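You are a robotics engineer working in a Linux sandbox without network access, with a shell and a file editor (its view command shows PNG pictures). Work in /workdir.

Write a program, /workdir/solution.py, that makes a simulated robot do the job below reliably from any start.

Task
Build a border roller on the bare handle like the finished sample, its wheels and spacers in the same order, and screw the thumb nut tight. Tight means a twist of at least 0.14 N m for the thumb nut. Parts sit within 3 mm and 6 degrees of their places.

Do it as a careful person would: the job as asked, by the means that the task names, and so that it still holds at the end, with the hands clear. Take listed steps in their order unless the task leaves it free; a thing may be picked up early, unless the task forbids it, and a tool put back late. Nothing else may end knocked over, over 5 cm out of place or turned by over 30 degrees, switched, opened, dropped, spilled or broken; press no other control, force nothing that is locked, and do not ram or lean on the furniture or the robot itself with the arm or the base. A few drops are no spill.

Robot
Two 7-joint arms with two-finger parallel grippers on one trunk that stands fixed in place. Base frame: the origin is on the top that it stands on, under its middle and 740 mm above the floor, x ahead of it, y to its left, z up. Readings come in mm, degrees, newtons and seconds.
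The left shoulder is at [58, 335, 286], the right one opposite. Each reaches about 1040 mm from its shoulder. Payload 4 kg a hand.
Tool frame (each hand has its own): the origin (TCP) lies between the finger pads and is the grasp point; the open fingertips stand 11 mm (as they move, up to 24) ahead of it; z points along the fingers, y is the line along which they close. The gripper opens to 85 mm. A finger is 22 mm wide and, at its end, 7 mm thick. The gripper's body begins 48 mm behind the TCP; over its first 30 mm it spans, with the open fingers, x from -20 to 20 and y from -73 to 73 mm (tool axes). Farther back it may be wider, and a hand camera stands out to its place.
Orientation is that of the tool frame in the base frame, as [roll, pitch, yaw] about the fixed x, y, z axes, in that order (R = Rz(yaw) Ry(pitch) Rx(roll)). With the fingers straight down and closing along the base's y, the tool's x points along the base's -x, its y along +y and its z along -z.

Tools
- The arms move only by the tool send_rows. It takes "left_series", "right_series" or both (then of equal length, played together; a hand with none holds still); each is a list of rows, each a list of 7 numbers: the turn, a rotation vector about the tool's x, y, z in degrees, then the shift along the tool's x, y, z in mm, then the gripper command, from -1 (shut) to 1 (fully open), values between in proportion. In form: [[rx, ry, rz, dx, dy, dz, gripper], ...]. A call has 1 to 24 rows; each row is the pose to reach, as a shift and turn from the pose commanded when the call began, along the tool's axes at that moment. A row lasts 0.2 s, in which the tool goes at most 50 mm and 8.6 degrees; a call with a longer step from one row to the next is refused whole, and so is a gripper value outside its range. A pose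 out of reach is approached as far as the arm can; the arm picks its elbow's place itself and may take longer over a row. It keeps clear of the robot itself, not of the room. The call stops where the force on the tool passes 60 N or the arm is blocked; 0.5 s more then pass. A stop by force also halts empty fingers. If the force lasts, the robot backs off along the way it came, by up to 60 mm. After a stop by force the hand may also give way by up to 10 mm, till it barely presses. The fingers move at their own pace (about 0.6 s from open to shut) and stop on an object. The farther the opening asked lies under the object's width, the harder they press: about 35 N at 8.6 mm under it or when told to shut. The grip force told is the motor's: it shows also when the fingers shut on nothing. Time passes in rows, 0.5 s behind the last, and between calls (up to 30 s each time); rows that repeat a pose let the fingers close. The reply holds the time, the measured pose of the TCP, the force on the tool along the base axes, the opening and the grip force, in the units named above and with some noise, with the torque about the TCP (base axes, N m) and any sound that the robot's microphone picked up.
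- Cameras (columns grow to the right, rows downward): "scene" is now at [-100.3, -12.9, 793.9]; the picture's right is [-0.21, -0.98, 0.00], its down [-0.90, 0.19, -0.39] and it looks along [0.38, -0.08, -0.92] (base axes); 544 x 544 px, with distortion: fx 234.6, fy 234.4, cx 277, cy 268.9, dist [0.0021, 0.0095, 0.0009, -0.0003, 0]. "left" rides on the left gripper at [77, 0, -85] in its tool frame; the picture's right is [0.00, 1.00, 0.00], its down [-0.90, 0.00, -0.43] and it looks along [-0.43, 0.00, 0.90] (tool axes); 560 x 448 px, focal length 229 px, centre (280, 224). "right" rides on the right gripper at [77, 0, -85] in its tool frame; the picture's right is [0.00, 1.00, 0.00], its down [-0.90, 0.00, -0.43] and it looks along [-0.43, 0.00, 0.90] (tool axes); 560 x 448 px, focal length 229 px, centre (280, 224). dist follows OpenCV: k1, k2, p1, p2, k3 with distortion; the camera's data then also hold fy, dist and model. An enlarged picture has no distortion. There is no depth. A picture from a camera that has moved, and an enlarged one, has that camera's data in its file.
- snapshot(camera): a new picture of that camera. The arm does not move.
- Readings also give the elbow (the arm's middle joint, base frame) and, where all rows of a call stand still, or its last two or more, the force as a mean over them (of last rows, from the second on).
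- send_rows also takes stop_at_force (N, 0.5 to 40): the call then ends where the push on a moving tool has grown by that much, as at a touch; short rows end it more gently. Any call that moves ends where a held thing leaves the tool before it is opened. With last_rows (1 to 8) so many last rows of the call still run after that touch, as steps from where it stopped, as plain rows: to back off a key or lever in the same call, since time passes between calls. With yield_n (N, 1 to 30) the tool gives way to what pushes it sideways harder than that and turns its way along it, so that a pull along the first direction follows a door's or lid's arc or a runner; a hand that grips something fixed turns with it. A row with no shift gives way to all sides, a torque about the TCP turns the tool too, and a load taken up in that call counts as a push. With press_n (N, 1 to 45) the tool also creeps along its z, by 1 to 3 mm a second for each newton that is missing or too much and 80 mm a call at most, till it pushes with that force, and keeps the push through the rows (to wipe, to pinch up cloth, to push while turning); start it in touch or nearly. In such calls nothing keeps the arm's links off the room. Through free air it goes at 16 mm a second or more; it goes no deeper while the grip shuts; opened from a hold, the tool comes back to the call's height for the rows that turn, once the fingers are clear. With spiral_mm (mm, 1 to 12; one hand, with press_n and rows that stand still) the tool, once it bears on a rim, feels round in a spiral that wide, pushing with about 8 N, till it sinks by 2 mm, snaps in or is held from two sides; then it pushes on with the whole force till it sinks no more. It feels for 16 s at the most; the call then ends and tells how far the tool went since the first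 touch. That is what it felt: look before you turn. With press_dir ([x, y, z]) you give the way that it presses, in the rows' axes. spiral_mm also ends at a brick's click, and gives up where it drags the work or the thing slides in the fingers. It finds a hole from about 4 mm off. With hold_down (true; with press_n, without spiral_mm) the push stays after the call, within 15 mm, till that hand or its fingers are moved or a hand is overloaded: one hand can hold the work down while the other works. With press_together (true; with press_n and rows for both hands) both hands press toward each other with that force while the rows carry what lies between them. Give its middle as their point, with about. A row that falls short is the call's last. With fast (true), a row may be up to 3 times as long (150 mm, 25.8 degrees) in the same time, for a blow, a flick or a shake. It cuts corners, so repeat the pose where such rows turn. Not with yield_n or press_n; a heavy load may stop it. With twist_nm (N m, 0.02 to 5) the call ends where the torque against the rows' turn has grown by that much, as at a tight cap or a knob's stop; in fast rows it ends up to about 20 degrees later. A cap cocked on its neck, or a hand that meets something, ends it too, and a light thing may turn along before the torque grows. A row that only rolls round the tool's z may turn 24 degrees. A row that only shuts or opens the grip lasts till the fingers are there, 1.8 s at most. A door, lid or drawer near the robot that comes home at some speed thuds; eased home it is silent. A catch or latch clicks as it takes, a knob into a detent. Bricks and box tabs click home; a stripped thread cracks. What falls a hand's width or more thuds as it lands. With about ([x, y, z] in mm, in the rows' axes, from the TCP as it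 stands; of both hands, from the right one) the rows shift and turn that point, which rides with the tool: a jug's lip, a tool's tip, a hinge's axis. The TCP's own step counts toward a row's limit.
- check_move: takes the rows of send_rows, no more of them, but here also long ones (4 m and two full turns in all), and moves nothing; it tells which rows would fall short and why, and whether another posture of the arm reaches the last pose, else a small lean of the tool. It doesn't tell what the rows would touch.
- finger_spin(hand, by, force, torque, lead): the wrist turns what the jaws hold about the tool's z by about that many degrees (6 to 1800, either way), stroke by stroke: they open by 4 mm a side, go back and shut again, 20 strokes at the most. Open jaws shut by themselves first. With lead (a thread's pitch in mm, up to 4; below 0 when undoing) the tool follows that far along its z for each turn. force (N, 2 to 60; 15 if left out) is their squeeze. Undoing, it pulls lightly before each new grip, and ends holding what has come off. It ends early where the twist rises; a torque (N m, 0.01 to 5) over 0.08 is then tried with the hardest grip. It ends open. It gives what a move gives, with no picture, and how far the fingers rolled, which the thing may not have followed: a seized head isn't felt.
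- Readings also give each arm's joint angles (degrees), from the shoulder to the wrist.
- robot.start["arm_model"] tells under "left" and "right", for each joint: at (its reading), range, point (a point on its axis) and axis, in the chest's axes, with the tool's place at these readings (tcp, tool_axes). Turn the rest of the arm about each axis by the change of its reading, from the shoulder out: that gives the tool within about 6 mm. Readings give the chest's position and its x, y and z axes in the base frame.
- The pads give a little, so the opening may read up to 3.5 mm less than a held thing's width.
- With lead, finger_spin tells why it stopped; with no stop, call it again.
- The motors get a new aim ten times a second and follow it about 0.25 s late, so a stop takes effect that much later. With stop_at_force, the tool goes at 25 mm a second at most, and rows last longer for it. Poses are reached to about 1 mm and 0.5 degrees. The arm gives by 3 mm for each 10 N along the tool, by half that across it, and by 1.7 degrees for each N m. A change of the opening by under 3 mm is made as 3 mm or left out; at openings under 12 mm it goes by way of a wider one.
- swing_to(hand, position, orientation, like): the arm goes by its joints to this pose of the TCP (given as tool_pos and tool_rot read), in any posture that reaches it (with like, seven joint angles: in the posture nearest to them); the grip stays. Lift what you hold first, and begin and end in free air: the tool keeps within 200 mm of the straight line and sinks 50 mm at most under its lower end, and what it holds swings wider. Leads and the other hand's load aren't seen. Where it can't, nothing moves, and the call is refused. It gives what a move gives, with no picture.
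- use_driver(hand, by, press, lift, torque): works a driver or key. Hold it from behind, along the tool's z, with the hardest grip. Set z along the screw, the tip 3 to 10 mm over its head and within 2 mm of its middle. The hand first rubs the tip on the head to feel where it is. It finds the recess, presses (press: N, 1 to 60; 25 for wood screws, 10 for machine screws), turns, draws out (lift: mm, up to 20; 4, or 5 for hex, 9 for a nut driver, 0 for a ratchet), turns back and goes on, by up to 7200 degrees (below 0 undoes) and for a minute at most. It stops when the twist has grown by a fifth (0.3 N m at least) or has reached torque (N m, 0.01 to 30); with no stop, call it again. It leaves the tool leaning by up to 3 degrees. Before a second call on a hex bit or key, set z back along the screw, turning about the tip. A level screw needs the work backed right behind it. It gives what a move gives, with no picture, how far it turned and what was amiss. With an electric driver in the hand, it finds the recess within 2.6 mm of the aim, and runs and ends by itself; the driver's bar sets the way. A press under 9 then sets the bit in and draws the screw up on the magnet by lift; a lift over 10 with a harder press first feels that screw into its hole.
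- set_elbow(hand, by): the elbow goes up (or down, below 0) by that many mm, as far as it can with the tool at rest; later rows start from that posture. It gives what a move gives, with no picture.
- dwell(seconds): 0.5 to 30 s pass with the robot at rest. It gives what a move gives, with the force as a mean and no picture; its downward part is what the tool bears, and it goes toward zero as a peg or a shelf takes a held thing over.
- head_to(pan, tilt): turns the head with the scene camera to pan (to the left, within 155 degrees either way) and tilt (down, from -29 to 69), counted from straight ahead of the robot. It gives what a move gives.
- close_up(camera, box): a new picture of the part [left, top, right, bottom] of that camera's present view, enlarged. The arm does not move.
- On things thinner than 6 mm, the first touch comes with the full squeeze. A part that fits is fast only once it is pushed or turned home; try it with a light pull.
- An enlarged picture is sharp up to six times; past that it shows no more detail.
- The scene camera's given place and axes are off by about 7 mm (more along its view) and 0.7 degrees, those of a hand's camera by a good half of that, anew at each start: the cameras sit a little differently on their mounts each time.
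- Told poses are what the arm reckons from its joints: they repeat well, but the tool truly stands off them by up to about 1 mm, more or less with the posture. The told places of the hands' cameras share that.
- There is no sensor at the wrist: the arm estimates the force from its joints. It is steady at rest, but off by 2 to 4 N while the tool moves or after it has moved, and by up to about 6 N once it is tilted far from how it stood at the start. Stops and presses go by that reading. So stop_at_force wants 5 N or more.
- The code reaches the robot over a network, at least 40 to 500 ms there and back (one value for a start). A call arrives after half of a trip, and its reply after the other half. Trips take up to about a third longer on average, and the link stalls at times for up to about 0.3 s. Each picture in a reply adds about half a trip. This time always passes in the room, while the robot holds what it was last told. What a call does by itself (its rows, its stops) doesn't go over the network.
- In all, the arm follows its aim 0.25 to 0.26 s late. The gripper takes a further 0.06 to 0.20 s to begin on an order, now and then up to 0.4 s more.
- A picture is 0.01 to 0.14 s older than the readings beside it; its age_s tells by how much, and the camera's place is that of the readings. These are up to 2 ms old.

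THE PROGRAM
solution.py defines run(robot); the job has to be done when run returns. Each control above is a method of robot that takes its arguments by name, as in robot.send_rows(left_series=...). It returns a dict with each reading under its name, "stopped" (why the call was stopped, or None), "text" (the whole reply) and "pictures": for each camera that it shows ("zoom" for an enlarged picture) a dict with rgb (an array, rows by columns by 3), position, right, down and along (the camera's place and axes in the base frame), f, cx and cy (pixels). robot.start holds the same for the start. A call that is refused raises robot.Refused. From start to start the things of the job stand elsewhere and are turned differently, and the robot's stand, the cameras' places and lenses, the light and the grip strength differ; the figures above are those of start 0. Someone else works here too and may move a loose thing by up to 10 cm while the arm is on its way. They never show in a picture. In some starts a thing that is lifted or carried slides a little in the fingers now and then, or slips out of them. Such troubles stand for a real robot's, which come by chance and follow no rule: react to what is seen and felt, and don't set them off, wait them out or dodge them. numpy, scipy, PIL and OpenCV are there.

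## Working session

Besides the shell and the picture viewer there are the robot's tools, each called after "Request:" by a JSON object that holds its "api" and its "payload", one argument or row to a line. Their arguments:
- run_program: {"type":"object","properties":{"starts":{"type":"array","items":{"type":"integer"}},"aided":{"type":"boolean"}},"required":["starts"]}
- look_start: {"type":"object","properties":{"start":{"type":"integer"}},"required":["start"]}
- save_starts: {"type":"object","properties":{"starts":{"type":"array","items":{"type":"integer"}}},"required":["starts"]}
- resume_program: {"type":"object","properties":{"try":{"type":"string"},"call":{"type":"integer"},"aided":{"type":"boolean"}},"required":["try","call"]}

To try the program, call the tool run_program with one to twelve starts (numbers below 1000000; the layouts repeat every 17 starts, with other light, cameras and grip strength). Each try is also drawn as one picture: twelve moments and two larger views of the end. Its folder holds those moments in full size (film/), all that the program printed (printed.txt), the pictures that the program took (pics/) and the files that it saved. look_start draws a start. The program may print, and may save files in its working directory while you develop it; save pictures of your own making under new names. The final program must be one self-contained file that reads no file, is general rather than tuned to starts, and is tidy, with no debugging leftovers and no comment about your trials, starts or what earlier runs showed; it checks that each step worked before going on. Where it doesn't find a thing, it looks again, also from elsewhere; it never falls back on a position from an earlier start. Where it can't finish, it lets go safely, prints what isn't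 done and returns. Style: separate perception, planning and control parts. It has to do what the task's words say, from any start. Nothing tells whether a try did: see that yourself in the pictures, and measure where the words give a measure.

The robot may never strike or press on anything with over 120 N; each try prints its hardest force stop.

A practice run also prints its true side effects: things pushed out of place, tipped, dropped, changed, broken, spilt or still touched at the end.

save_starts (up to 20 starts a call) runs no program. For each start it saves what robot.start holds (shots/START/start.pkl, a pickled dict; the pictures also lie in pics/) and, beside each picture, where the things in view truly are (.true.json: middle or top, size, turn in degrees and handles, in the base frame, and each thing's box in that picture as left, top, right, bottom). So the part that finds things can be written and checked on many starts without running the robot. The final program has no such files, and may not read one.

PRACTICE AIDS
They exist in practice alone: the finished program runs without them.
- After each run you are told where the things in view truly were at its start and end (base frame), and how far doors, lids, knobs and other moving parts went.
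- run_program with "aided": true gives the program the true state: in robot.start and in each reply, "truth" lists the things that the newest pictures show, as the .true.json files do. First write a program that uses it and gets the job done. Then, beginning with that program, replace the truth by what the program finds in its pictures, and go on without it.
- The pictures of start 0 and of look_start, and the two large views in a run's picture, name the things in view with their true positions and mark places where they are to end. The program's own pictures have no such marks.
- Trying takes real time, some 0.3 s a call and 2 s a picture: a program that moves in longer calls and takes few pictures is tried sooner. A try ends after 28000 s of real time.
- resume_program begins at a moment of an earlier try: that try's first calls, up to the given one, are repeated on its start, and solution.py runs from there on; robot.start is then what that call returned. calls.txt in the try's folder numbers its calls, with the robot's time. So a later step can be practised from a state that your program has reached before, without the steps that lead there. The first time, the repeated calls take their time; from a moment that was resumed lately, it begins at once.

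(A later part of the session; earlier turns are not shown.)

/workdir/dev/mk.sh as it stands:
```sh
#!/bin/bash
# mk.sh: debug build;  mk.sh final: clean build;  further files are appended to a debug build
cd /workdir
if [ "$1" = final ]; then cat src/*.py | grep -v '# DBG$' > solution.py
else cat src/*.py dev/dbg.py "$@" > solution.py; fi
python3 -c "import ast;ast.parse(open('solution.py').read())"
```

```bash
cd /workdir && dev/mk.sh final && wc -l solution.py && awk 'length>120' solution.py | wc -l; grep -n "log(\|\.tag\|DBG\|truth\|open(\|pickle\|import " solution.py; python3 -m pyflakes solution.py 2>&1 | head; python3 - <<'E'
import ast,re
src=open('/workdir/solution.py').read()
t=ast.parse(src)
names=set()
for n in ast.walk(t):
    if isinstance(n,(ast.FunctionDef,ast.ClassDef)): names.add(n.name)
for n in t.body:
    if isinstance(n,ast.Assign):
        for x in n.targets:
            for y in ast.walk(x):
                if isinstance(y,ast.Name): names.add(y.id)
    if isinstance(n,(ast.Import,ast.ImportFrom)):
        for a in n.names: names.add((a.asname or a.name).split('.')[0])
for k in sorted(names):
    if len(re.findall(r'\b'+re.escape(k)+r'\b',src))<2 and not k.startswith('__'): print('unused',k)
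E
grep -n "#" solution.py | grep -v "# ---" | cut -c1-170
```

```text
2076 solution.py
0
11:import itertools
12:from contextlib import suppress
13:from dataclasses import dataclass
14:from functools import partial
16:import cv2
17:import numpy as np
18:from numpy.lib.stride_tricks import sliding_window_view
19:from scipy.optimize import least_squares
20:from scipy.spatial.transform import Rotation
python3.13: No module named pyflakes
unused run
23:# Geometry
135:# The parts
249:    drums: tuple               # its bulk, as cylinders (z0, z1, radius)
250:    rim: tuple                 # the circle by which it is spotted: (z, radius)
251:    face: tuple = None         # a circle that shows its colour: (z, radius)
252:    period: float = 1          # the turn after which it looks the same
253:    width: float = 0           # between the fingers
254:    flats: bool = False        # the fingers have to meet its flats
255:    has_grip: bool = False     # a wooden grip runs along its x
256:    least_fit: float = 0.52    # the share of its edges that a picture has to show
318:SIDE_VIEWS = {    # the edges that mark out a part that has fallen over
346:    drums += [(CORE_TOP, AXLE_TIP + NUT.height, 15)] * (COLLAR in kinds)    # the nut may be on
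353:# Perception: pictures and edge fitting
382:        self.blockers = []    # (shape, pose) of what is known to stand in the way
383:        self.board = None     # the parts board's pose, once it is known
543:# Perception: finding things
654:    if kind is NUT:    # only the faint edges of its boss tell which way round it is
680:        if kind in RINGS:    # seen edge on, only its outline tells where it ends
779:        edge_on = abs(unit(view.camera.p - centre) @ pose.axis) < 0.13    # any two lines would pass for a ring
833:    sight = unit(pose.along(kind.height).p - view.camera.p)    # a chamfer's twin edges can mislead as to distance
892:# Planning: the robot's shape and reach
896:READY_POSTURE = (0, 25, -40, 88, 15, 75, 0)    # elbow up, fingers down
942:        self.roll_sense = np.sign(self.axes[6] @ self.tool.axis)    # how the last joint turns the tool about its z
1059:# Planning: grasps, places and routes
1062:CROSSING_HEIGHT = 116.0    # whatever stays above this clears an upright axle and the sample
1316:# Control
1320:LOAD_SAG = 8.0     # a load may slide down in the fingers
1321:TOUCH = 7.0        # N
1362:        self.load = None    # the held thing, with its pose in the tool frame
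1405:        # The joints stick and slip round their aim, so a small miss is only partly believed.
1430:            if stopped and (self.load or 'left the tool' not in stopped):    # one loss may be told twice
1544:# The job
1549:TWISTS = (0.3, 0.23, 0.18)     # N m; a lesser one serves if the fingers slip first
1553:SETBACKS = (Trouble, ValueError, cv2.error)    # a fit may also break down on a poor picture
1573:        self.loose = []     # the parts that lie about
1574:        self.fitted = []    # the kinds of those on the axle, from the bottom up
1575:        self.to_fit = []    # the parts that are still to go on, in their order
1576:        self.key = 0.0      # how the core is turned
1577:        self.cramped = False    # whether the handle's place has proved too tight
1578:        self.chosen = []    # the tool poses chosen in the present attempt
1579:        self.doubted = []   # the last of those, for each attempt at the present step that has failed
1587:    # Looking round
1664:        return best_of(locate_again(view, self.handle, 12) for view in views    # a part may hide its foot
1674:        if not self.loose_part(wanted):    # it may rest on something
1701:    # Taking and putting
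1822:    # Stacking
1970:    # Tightening
2012:    # The whole
```

```bash
cd /workdir && cat src/00_head.py src/30_view.py src/32_things.py src/33_sample.py src/35_calib.py | grep -v '# DBG$'
```

```text
"""Builds a border roller on the bare handle, like the finished sample, and screws the thumb nut tight.

The left hand's camera finds the things by fitting models of their edges, and reads the sample's order.
The left hand then stacks the parts one by one and checks each on the axle; the right hand holds the
handle while the nut is tightened. After any trouble the hands are freed, the table is looked over
afresh and the step is tried again.

Lengths are in mm and angles in degrees, in the robot's base frame unless told otherwise.
"""

import itertools
from contextlib import suppress
from dataclasses import dataclass
from functools import partial

import cv2
import numpy as np
from numpy.lib.stride_tricks import sliding_window_view
from scipy.optimize import least_squares
from scipy.spatial.transform import Rotation

# ----------------------------------------------------------------------------
# Perception: pictures and edge fitting
# ----------------------------------------------------------------------------

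EDGE_BINS = 8


def directed_edges(image, faint=0.004, spread=2):
    """For each edge direction, how clearly such an edge lies near each pixel (0 to 1)."""
    image = cv2.GaussianBlur(image, (0, 0), 0.7)
    gx, gy = cv2.Scharr(image, -1, 1, 0) / 32, cv2.Scharr(image, -1, 0, 1) / 32
    xx, yy, xy = (gx * gx).sum(2), (gy * gy).sum(2), (gx * gy).sum(2)
    power, direction = np.hypot(xx - yy, 2 * xy), 0.5 * np.arctan2(2 * xy, xx - yy)
    ridge = (power / (cv2.dilate(power, np.ones((3, 3))) + 1e-9)) ** 2
    strength = ridge * power / (power + max(6 * float(np.median(power)), faint))
    maps = [strength * np.cos(direction - k * np.pi / EDGE_BINS) ** 8 for k in range(EDGE_BINS)]
    return np.stack([cv2.GaussianBlur(cv2.dilate(m, np.ones((spread, spread))), (0, 0), 0.8) for m in maps])


class View:
    """A picture with its camera; mount is the correction to the camera's told pose."""

    def __init__(self, picture, mount=Pose()):
        axes = np.stack([picture['right'], picture['down'], picture['along']], 1)
        self.told = Pose(picture['position'], Rotation.from_matrix(axes).as_matrix())
        self.camera = self.told @ mount
        self.f = float(picture['f'])
        self.centre = np.array([picture['cx'], picture['cy']], float) - 0.5
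        self.image = np.asarray(picture['rgb'], np.float32)
        self.size = np.array(self.image.shape[1::-1])
        self.blockers = []    # (shape, pose) of what is known to stand in the way
        self.board = None     # the parts board's pose, once it is known
        self._smooth, self._edges = {}, {}

    def project(self, points):
        c = self.camera.to_local(points)
        return self.centre + self.f * c[..., :2] / np.maximum(c[..., 2:], 1.0)

    def point_at(self, pixel, height):
        """The point at this height that a pixel shows."""
        ray = self.camera.R @ np.append((pixel - self.centre) / self.f, 1)
        return self.camera.p + ray * (height - self.camera.p[2]) / min(ray[2], -0.01)

    def scale(self, point):
        """Pixels for a millimetre at this point."""
        return self.f / max(self.camera.to_local(point)[2], 1.0)

    def contains(self, pixels, margin=2):
        return ((pixels > margin) & (pixels < self.size - 1 - margin)).all(-1)

    def smooth(self, sigma):
        sigma = round(max(sigma, 0.6), 1)
        if sigma not in self._smooth:
            self._smooth[sigma] = cv2.GaussianBlur(np.sqrt(self.image + 12), (0, 0), sigma)
        return self._smooth[sigma]

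    def edge_maps(self, zoom):
        if zoom not in self._edges:
            small = cv2.resize(self.smooth(0.6), None, fx=zoom, fy=zoom, interpolation=cv2.INTER_AREA)
            self._edges[zoom] = directed_edges(small)
        return self._edges[zoom]

    def from_above(self, centre, reach, cell=1.0):
        """The level plane round a point as it would look from far above, at cell mm a pixel."""
        size, distance = int(2 * reach / cell), 1e5
        above = View({'position': centre + distance * UP, 'right': (1, 0, 0), 'down': (0, -1, 0), 'along': -UP,
                      'f': distance / cell, 'cx': size / 2, 'cy': size / 2, 'rgb': np.zeros((size, size, 3))})
        y, x = (np.mgrid[:size, :size] - above.centre[0]) * cell
        pixels = self.project(centre + np.stack([x, -y, 0 * x], -1)).astype(np.float32)
        image = cv2.GaussianBlur(self.image, (0, 0), 0.4 * cell * self.scale(centre))
        above.image = cv2.remap(image, pixels, None, cv2.INTER_LINEAR, borderMode=cv2.BORDER_REPLICATE)
        return above

    def colours(self, points):
        """The picture's colours at these points, as far as it shows them."""
        u = self.project(points)
        u = np.round(u[self.contains(u) & ~self.blocked(points)]).astype(int)
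        return self.image[u[:, 1], u[:, 0]]

    def blocked(self, points):
        hidden = np.zeros(len(points), bool)
        for shape, pose in self.blockers:
            hidden |= shape.hides(pose.to_local(points), pose.to_local(self.camera.p))
        return hidden

    def outline(self, shape, pose, stride=1):
        """A shape's visible edge points (its frame), with their tangents and weights."""
        points, tangents, weights = shape.edges(pose.to_local(self.camera.p), stride)
        seen = ~self.blocked(pose.to_world(points))
        return points[seen], tangents[seen], weights[seen]

    def normals(self, world, tangents):
        u = self.project(world)
        t = unit(self.project(world + 0.05 * tangents) - u + 1e-9)
        return u, np.stack([-t[:, 1], t[:, 0]], 1)


def match(view, shape, guesses, reach, cell=0.5, keep=3, stride=2):
    """Slides each guessed pose up to reach (mm) across the picture; the best (score, pose)."""
    scale = view.scale(guesses[0].p)
    zoom = min(1.0, 2 ** (round(2 * np.log2(1 / (cell * scale))) / 2))
    n = int(np.ceil(reach * scale * zoom))
    maps = np.pad(view.edge_maps(zoom), ((0, 0), (2 * n + 1,) * 2, (2 * n + 1,) * 2), constant_values=0.15)
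    windows = sliding_window_view(maps, (2 * n + 1, 2 * n + 1), axis=(1, 2))
    found = []
    for pose in guesses:
        points, tangents, weights = view.outline(shape, pose, stride)
        if len(points) < 6:
            continue
        u, normals = view.normals(pose.to_world(points), tangents @ pose.R.T)
        u = np.clip(np.round((u + 0.5) * zoom).astype(int) + n + 1, 0, np.array(windows.shape[2:0:-1]) - 1)
        bins = np.round(np.arctan2(normals[:, 1], normals[:, 0]) * EDGE_BINS / np.pi).astype(int) % EDGE_BINS
        total = np.einsum('i,ijk->jk', weights.astype(np.float32), windows[bins, u[:, 1], u[:, 0]])
        y, x = np.unravel_index(np.argmax(total), total.shape)
        middle = pose.to_world(weights @ points / weights.sum())
        moved = view.point_at(view.project(middle) + (np.array([x, y]) - n) / zoom, middle[2])
        found.append((float(total[y, x] / weights.sum()), pose.shifted(moved - middle)))
    return sorted(found, key=lambda item: -item[0])[:keep]


def nearest_edges(view, pixels, normals, window, scale):
    """For each point, the offset (mm) along its normal to the best edge, and that edge's clearness."""
    blur = max(0.6, 0.2 * window * scale)
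    step = max(0.5, blur / 2)
    count = int(np.ceil((2.5 * window * scale + 1) / step)) + 2
    offsets = np.arange(-count, count + 1) * step
    spread = max(1.0, 0.25 * scale)
    along = np.stack([normals[:, 1], -normals[:, 0]], 1)[:, None] * spread
    grid = pixels[:, None] + offsets[None, :, None] * normals[:, None]
    strips = [cv2.remap(view.smooth(blur), (grid + k * along).astype(np.float32), None, cv2.INTER_LINEAR,
                        borderMode=cv2.BORDER_REPLICATE) for k in (-1.5, -0.5, 0.5, 1.5)]
    profile = sum(strips) / 4
    slope = np.linalg.norm(profile[:, 2:] - profile[:, :-2], axis=2) / (2 * step)
    askew = np.linalg.norm(strips[3] - strips[0], axis=2)[:, 2:-2] / (3 * spread)
    before, here, after = slope[:, :-2], slope[:, 1:-1], slope[:, 2:]
    peak = (here >= before) & (here > after)
    place = offsets[2:-2] + step * 0.5 * (before - after) / np.minimum(before - 2 * here + after, -1e-6)
    place = np.where(peak, place, 0) / scale
    clear = peak * here ** 2 / (here ** 2 + 4 * askew ** 2 + (0.14 / blur) ** 2)
    pick = np.argmax(clear * here ** 0.25 * np.exp(-0.5 * (place / window) ** 2), 1)
    rows = np.arange(len(pick))
    return place[rows, pick], clear[rows, pick]


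def edge_pulls(view, outline, pose, window):
    """How a view's edges pull at a pose: the normal equations, and the weight that agrees and that is in view."""
    points, tangents, weights = outline
    world = pose.to_world(points)
    pixels, normals = view.normals(world, tangents @ pose.R.T)
    inside = view.contains(pixels)
    if inside.sum() < 8:
        return np.zeros((6, 6)), np.zeros(6), 0.0, 0.0
    world, pixels, normals, weights = world[inside], pixels[inside], normals[inside], weights[inside]
    scale = view.scale(world.mean(0))
    window = max(window, 1.6 / scale)
    offset, clear = nearest_edges(view, pixels, normals, window, scale)
    agree = weights * clear * np.exp(-0.5 * (offset / (0.7 * window)) ** 2)
    c = view.camera.to_local(world)
    pull = np.column_stack([normals, -(normals * c[:, :2]).sum(1) / c[:, 2]]) @ view.camera.R.T
    J = np.hstack([pull, np.cross(world - pose.p, pull)])
    w = agree * 0.15 / window ** 2
    return (J.T * w) @ J, J.T @ (w * offset), agree.sum(), weights.sum()


def refine(views, shape, pose, windows=(1.2, 0.8, 0.4, 0.2), slack=(5.0, 5.0, 10.0), prior=None):
    """Fits a pose to the pictures' edges. Returns the share of edges that agree, and the pose.

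    slack tells how far the prior pose may be off: sideways, in height (mm) and in tilt (degrees).
    """
    prior = prior or pose
    stiffness = 1 / np.array([slack[0], slack[0], slack[1], *np.radians([slack[2], slack[2], 20])]) ** 2
    score = 0.0
    for window in windows:
        outlines = [view.outline(shape, pose) for view in views]
        whole = max(outline[2].sum() for outline in outlines)
        for _ in range(3):
            A, b, agreeing, shown = map(sum, zip(*[edge_pulls(*pair, pose, window) for pair in zip(views, outlines)]))
            score = float(agreeing / max(shown, 0.7 * whole, 1.0))
            away = np.append(prior.p - pose.p, np.cross(pose.axis, prior.axis))
            step = np.linalg.solve(A + np.diag(stiffness), b + stiffness * away)
            pose = Pose(pose.p + step[:3], Rotation.from_rotvec(step[3:]).as_matrix() @ pose.R)
    return score, pose


def best_fit(view, shape, guesses, reach, cell=0.5, keep=3, **options):
    """The best (score, pose) that the guesses lead to."""
    fits = [refine([view], shape, pose, **options) for _, pose in match(view, shape, guesses, reach, cell, keep)]
    return max(fits, key=lambda fit: fit[0], default=(0.0, guesses[0]))


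# ----------------------------------------------------------------------------
# Perception: finding things
# ----------------------------------------------------------------------------

@dataclass(eq=False)
class Thing:
    kind: Kind
    pose: Pose
    score: float = 1.0
    colour: np.ndarray = None

    @property
    def middle(self):
        return self.pose.along(self.kind.height / 2).p

    @property
    def head_up(self):
        """Its pose if it stood the right way up in the same place."""
        return self.pose if self.pose.tilt < 90 else self.pose.overturned(self.kind.height)

    def facing(self, direction):
        """Its pose; for a ring, which is alike both ways up, the one with the top toward this direction."""
        flip = self.kind in RINGS and self.pose.axis @ direction < 0
        return self.pose.overturned(self.kind.height) if flip else self.pose


def ring(z, radius, count=24):
    return np.array([radius * heading(a) + z * UP for a in np.linspace(0, 360, count, endpoint=False)])


def chroma(colour):
    return np.ptp(colour, axis=-1) / (np.max(colour, axis=-1) + 1.0)


def hue(colour):
    """In degrees from red."""
    r, g, b = np.moveaxis(colour, -1, 0)
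    return np.degrees(np.arctan2(np.sqrt(3) * (g - b), 2 * r - g - b))


def face_colour(view, kind, pose):
    if kind.face is None:
        return None
    colours = view.colours(pose.to_world(ring(*kind.face)))
    return np.median(colours, 0) if len(colours) > 6 else None


def colour_suits(kind, colour):
    if colour is None:
        return kind.face is None
    if kind is WHEEL:
        return chroma(colour) > 0.2
    if kind in (NUT, SAMPLE):
        return chroma(colour) > 0.3 and abs(hue(colour) - 50) < 30
    if kind is SPACER:
        return colour.max() < 185 and np.ptp(colour) < 35
    return chroma(colour) < 0.4 and colour.max() > 50


def round_spots(view, height, radii, least=0.27, most=12):
    """Places on a level plane round which the picture shows a rim, the clearest first."""
    above = view.from_above(view.point_at(view.size / 2, height), 260)
    maps = directed_edges(above.smooth(0.6), faint=0.025, spread=3)
    directions = [(heading(k * 90 / EDGE_BINS)[:2], maps[round(k / 2) % EDGE_BINS]) for k in range(4 * EDGE_BINS)]
    rims = [sum(np.roll(edges, np.round(-radius * outward).astype(int), (1, 0)) for outward, edges in directions)
            / len(directions) for radius in radii]
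    clear = cv2.GaussianBlur(np.max(rims, 0), (0, 0), 1)
    peaks = np.argwhere((clear == cv2.dilate(clear, np.ones((21, 21)))) & (clear > least))
    spots = [above.point_at(peak[::-1], height) for peak in sorted(peaks, key=lambda peak: -clear[tuple(peak)])]
    return [spot for spot in spots if view.contains(view.project(spot), 12 * view.scale(spot))][:most]


def floors(board, kind, point):
    """The heights on which a thing could lie flat at this point."""
    if board is None:
        return [0.0, BOARD_TOP]
    inside = (BOARD_HALF - np.abs(board.to_local(point)[:2])).min()
    return [0.0] * bool(inside < 0) + [BOARD_TOP] * bool(inside > (-70 if kind.has_grip else -8))


def settled(view, kind, score, pose):
    """The same fit lying flat on the board or the table, if the picture agrees with that."""
    head_up = Thing(kind, pose).head_up
    if pose.lying or head_up.p[2] > 2.5 * BOARD_TOP:
        return score, pose
    height = kind.rim[0]
    rim, level = view.project(head_up.along(height).p), head_up.upright().R
    flats = [Pose(view.point_at(rim, floor + height), level).along(-height)
             for floor in floors(view.board, kind, pose.p)]
    fits = [refine([view], kind.shape, flat if head_up is pose else flat.overturned(kind.height), slack=(5, 0.1, 0.1))
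            for flat in flats]
    flat_score, flat = max(fits, key=lambda fit: fit[0])
    doubt = 0.03 + 0.3 / view.scale(pose.p) ** 2
    return max(score, flat_score), flat if flat_score > score - doubt else pose


def rough_fits(view, kind, guesses, reach, keep):
    halves = (0, kind.period / 2) if kind.period > 1 else (0,)
    return match(view, kind.shape, [pose.spun(a) for pose in guesses for a in halves], reach, cell=1.0, keep=keep)


def fine_fit(view, kind, pose):
    """The best (score, pose) near a pose, however the thing is turned about its axis."""
    return best_fit(view, kind.shape, [pose.spun(a) for a in np.arange(0, kind.period, 6)], 2.0, keep=1)


def confirm(view, kind, rough):
    """The thing that the rough fits lead to, if it holds up; else None."""
    fits = [fine_fit(view, kind, pose) for score, pose in rough if score > max(0.75 * rough[0][0], 0.25)]
    if not fits:
        return None
    score, pose = settled(view, kind, *max(fits, key=lambda fit: fit[0] - abs(wrap(fit[1].tilt, 180)) / 600))
    if kind is NUT:    # only the faint edges of its boss tell which way round it is
        twin = settled(view, kind, *fine_fit(view, kind, pose.overturned(NUT.height + BOSS)))
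        score, pose = max((score, pose), twin, key=lambda fit: fit[0] + fit[1].tilt / 3600)
    pose = Thing(kind, pose).facing(view.camera.p - pose.p)
    colour, least = face_colour(view, kind, pose), kind.least_fit - 0.12 * pose.lying
    return Thing(kind, pose, score, colour) if score > least and colour_suits(kind, colour) else None


def locate(view, kind, guesses, reach):
    """The thing of this kind that the picture shows within reach (mm) of a guessed pose, or None."""
    return confirm(view, kind, rough_fits(view, kind, guesses, reach, keep=8))


def resting_guesses(kind, centre):
    """Poses in which a thing could rest with the middle of its rim at this point: flat, or on an edge."""
    tilts = (4,) if kind.has_grip else (7, 14) if kind is CORE else (15, 30)
    attitudes = [np.eye(3)] + [turn(heading(a), tilt) for tilt in tilts for a in range(0, 360, 45)]
    return [Pose(centre, R).along(-kind.rim[0]) for R in attitudes]


def locate_again(view, thing, reach):
    """A known thing as the picture shows it now, or None."""
    kind, pose = thing.kind, thing.pose
    if pose.lying:
        pose = thing.facing(view.camera.p - thing.middle)
        guesses = [pose.turned(turn(UP, a), thing.middle) for a in range(-21, 22, 3)]
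        if kind in RINGS:    # seen edge on, only its outline tells where it ends
            guesses, reach = [best_fit(view, SIDE_VIEWS[kind], guesses, reach, cell=0.7)[1]], 2
    else:
        guesses = [pose, *resting_guesses(kind, thing.head_up.along(kind.rim[0]).p)]
    seen = locate(view, kind, guesses, reach)
    if kind.has_grip:
        seen = gripped([view], seen)
        return seen if seen and abs(wrap(seen.pose.yaw - pose.yaw)) < 30 else None
    return seen


def brownness(view, points):
    """1 where the picture is brown at a point, -1 where it is not, and 0 where it does not show the point."""
    u = view.project(points)
    inside = view.contains(u)
    u = np.round(np.where(inside[..., None], u, 0)).astype(int)
    colours = view.image[u[..., 1], u[..., 0]]
    return inside * np.where((abs(hue(colours) - 14) < 14) & (chroma(colours) > 0.25), 1.0, -1.0)


def gripped(views, thing):
    """A roller with its x turned along its grip, a brown bar between flanks that are not; None if there is none."""
    if thing is None:
        return None
    low, high = GRIP_BOX
    poses = [thing.pose.spun(a) for a in range(360)]

    def brown(across, height):
        points = list(itertools.product(np.linspace(low[0] + 3, high[0] - 3, 16), across, [height]))
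        world = np.array([pose.to_world(points) for pose in poses])
        return sum(brownness(view, world).mean(1) for view in views)

    bar = np.mean([brown(np.linspace(low[1] + 3, high[1] - 3, 9), z) for z in (4, high[2] - 3)], 0)
    flanks = [np.min([brown([side * 24, side * 28], z) for z in (0, high[2])], 0) for side in (-1, 1)]
    share = np.minimum(bar, (bar - np.max(flanks, 0)) / 2)
    if share.max() < 0.2:
        return None
    offsets = np.arange(-12, 13)
    weights = np.maximum(bar[(share.argmax() + offsets) % 360] - 0.6 * bar[share.argmax()], 0)
    return Thing(thing.kind, thing.pose.spun(share.argmax() + weights @ offsets / weights.sum()), thing.score)


def find_board(view):
    """The parts board in a picture from the head, with its x pointing to the left, or None."""
    ahead = np.array([350.0, 0.0, BOARD_TOP])
    above = view.from_above(ahead, 600, cell=2.5)
    guesses = [Pose(ahead - BOARD_TOP * UP).spun(a) for a in np.arange(0, 180, 1.5)]
    score, pose = best_fit(above, BOARD, guesses, 220, cell=5, windows=(8, 4), slack=(20, 0.1, 0.1))
    return pose if score > 0.35 else None


def covers(view, thing, spot):
    """Whether a known thing accounts for what the picture shows at this spot."""
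    discs = [(thing.pose.along(z).p, radius) for z0, z1, radius in thing.kind.drums for z in np.linspace(z0, z1, 6)]
    pixel = view.project(spot)
    return any(np.linalg.norm(view.point_at(pixel, centre[2]) - centre) < radius + 3 for centre, radius in discs)


def best_of(things):
    return max(filter(None, things), key=lambda thing: thing.score - thing.kind.least_fit, default=None)


def find_roller(views, kind, known=()):
    """The handle or the sample, apart from the known things; or None."""
    found = []
    for view in views:
        for spot in round_spots(view, BOARD_TOP - 2 + kind.rim[0], (kind.rim[1],), least=0.3, most=4):
            if not any(covers(view, thing, spot) for thing in known):
                found.append(gripped(views, locate(view, kind, resting_guesses(kind, spot), 5)))
    return best_of(found)


def identify(view, spot, floor):
    """The part whose rim the picture shows at this spot, or None."""
    rough = {}
    for kind in PARTS:
        centre = view.point_at(view.project(spot), floor + kind.rim[0])
        rough[kind] = rough_fits(view, kind, resting_guesses(kind, centre), 5, keep=4)
    scores = {kind: fits[0][0] for kind, fits in rough.items() if fits}
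    least = max([0.33] + [0.7 * score for score in scores.values()])
    return best_of(confirm(view, kind, rough[kind]) for kind, score in scores.items() if score > least)


def find_parts(views, known, floor=BOARD_TOP - 3):
    """The parts that rest at about this height in the pictures, apart from the known things."""
    found = []
    for view in views:
        for spot in round_spots(view, floor + 10, (14, 16, 18, 21, 24, 26)):
            if not any(covers(view, thing, spot) for thing in known + found):
                found += filter(None, [identify(view, spot, floor)])
    return found


def find_lying(view, kind, known):
    """A part of this kind on its side, well inside the picture and apart from the known things; or None."""
    shape, middle, cell = SIDE_VIEWS[kind], min(kind.height / 2, 20), 1.2 if kind in RINGS else 2.0

    def in_question(pose):
        centre = pose.along(middle).p
        edge_on = abs(unit(view.camera.p - centre) @ pose.axis) < 0.13    # any two lines would pass for a ring
        return (view.contains(view.project(centre), kind.rim[1] * view.scale(centre))
                and not (edge_on and kind in RINGS)
                and not any(covers(view, thing, centre) for thing in known))

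    pixels = itertools.product(*[np.linspace(0, size, 9)[1::2] for size in view.size])
    spots = [view.point_at(np.array(pixel), kind.rim[1] + 3) for pixel in pixels]
    reach = 0.7 * np.linalg.norm(spots[5] - spots[9])
    attitudes = [on_its_side(kind, yaw) for yaw in range(0, 360, 6)]
    guesses = [[Pose(spot, R).along(-middle) for R in attitudes] for spot in spots]
    rough = [fit for poses in guesses for fit in match(view, shape, poses, reach, cell, keep=1, stride=3)
             if in_question(fit[1])]
    fits = [best_fit(view, shape, [pose.turned(turn(UP, a), pose.along(middle).p).spun(b)
                                   for a in range(-9, 10, 3) for b in (0, 20, 40)], 6, cell=0.7)
            for _, pose in sorted(rough, key=lambda fit: -fit[0])[:5]]
    found = [confirm(view, kind, [fit]) for fit in fits if fit[0] > (0.62 if kind in RINGS else 0.66)]
    return best_of(thing for thing in found if thing and in_question(thing.pose))


def locate_spindle(view, pose, fitted, extra=None):
    """The pose of the axle's foot, turned like the core; or None. An extra part may be over the fitted ones."""
    tops = [roller(fitted, above=60 if fitted else -1)]
    if extra:
        seat = seats([*fitted, extra])[-1]
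        gaps = (0, CORE_TOP - seat) if extra in KEYED else range(7) if extra is NUT else (0,)
        tops += [roller([*fitted, extra], above=60, gap=gap) for gap in gaps]
    fits = [best_fit(view, top.shape, [pose.spun(a) for a in np.arange(0, top.period, 5)], 10, slack=(5, 0.2, 0.5))
            for top in tops]
    score, seen = max(fits, key=lambda fit: fit[0])
    return seen.along(85).upright().along(-85) if score > 0.32 else None


def locate_on_axle(view, kind, axle, seat):
    """A part on the axle: on its seat (a height), higher up, or hanging askew on the core's top; or None."""
    guesses = [axle.along(z).spun(a) for z in np.arange(seat, AXLE_TIP, 1.5) for a in np.arange(0, kind.period, 10)]
    score, pose = best_fit(view, kind.shape, guesses, 0.8, keep=4, slack=(0.4, 3, 2))
    colour = face_colour(view, kind, pose)
    if score > kind.least_fit and colour_suits(kind, colour):
        return Thing(kind, pose, score, colour)
    if kind not in KEYED:
        return None
    askew = [Pose(axle.along(CORE_TOP + rise).p, turn(heading(a), tilt)).along(-kind.height / 2).spun(spin)
             for rise in (1, 5) for tilt in (10, 20, 30) for a in range(0, 360, 30) for spin in range(0, 60, 15)]
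    part = confirm(view, kind, match(view, kind.shape, askew, 7, cell=0.7, keep=6))
    return part if part and axle.to_local(part.middle)[2] > CORE_TOP - kind.height else None


def locate_held(view, kind, pose):
    """The true pose of a part that should be at about this pose between the fingers: (score, pose)."""
    pivot = pose.along(kind.height - 5).p
    guesses = [pose.turned(turn(view.camera.R[:, 0], a), pivot).along(-z)
               for a in range(-28, 29, 4) for z in range(-6, 13, 3)]
    likely = [pose] + [guess for _, guess in match(view, kind.shape, guesses, 8, cell=0.7, keep=5)]
    score, pose = max((fine_fit(view, kind, guess) for guess in likely), key=lambda fit: fit[0])
    sight = unit(pose.along(kind.height).p - view.camera.p)    # a chamfer's twin edges can mislead as to distance
    others = [refine([view], kind.shape, pose.shifted(d * sight), (0.5, 0.3, 0.2)) for d in (-2.5, -1.2, 1.2, 2.5)]
    return max([(score, pose), *others], key=lambda fit: fit[0])


def wheel_colour(views, pose):
    """The colour of a stacked wheel between the dark stamps on its side, or None."""
    colours = []
    for view in views:
        facing = bearing(pose.to_local(view.camera.p))
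        points = [26 * heading(facing + a) + z * UP for a in range(-50, 51, 3) for z in np.linspace(2, 12, 8)]
        colours += list(view.colours(pose.to_world(points)))
    if len(colours) < 50:
        return None
    vivid = sorted(colours, key=np.ptp)[-len(colours) // 3:]
    return np.median(vivid, 0)


def read_stack(views, pose):
    """The wheels and spacers on the roller at this pose, from the bottom up; None if that is not clear."""
    fits = []
    for kinds in set(itertools.permutations([WHEEL] * 3 + [SPACER] * 2)):
        layers = list(zip(kinds, seats((CORE, *kinds))[1:]))
        outside = Shape(
            rims=[(z + h, kind.width / 2 - 0.4, 0, 1.0) for kind, z in layers for h in (0.4, kind.height - 0.4)],
            solids=[(z, z + kind.height, kind.width / 2 - 0.6, 0, -1, 0) for kind, z in layers])
        fits.append((refine(views, outside, pose, windows=(1.2, 0.8), slack=(0.3, 0.3, 0.1))[0], layers))
    fits.sort(key=lambda fit: -fit[0])
    stack = [Thing(kind, pose.along(z), colour=wheel_colour(views, pose.along(z)) if kind is WHEEL else None)
             for kind, z in fits[0][1]]
    clear = fits[0][0] > fits[1][0] + 0.03 and all(thing.colour is not None for thing in stack if thing.kind is WHEEL)
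    return stack if clear else None


def solve_mount(sightings, height):
    """The camera's offset from its told pose, from sightings of one point at a known height.

    A sighting is (told camera pose, the point in the camera's frame).
    Returns the offset, the point, and the largest disagreement left, in mm.
    """
    def unpack(x):
        return Pose(x[:3], Rotation.from_rotvec(x[3:6], degrees=True).as_matrix())

    def misses(x):
        for told, seen in sightings:
            miss = (told @ unpack(x)).to_local(x[6:]) - seen
            depth = miss @ unit(seen)
            yield miss - depth * unit(seen), depth * (150 / np.linalg.norm(seen)) ** 2

    def residuals(x):
        rows = [np.append(side / 0.2, depth / 1.0) for side, depth in misses(x)]
        return np.hstack(rows + [x[:3] / 4.0, x[3:6] / 0.5, (x[8] - height) / 0.5])

    first = np.mean([told.to_world(seen) for told, seen in sightings], 0)
    x = least_squares(residuals, np.hstack([np.zeros(6), first]), loss='soft_l1', f_scale=2).x
    return unpack(x), x[6:], max(np.linalg.norm(side) for side, _ in misses(x))
```

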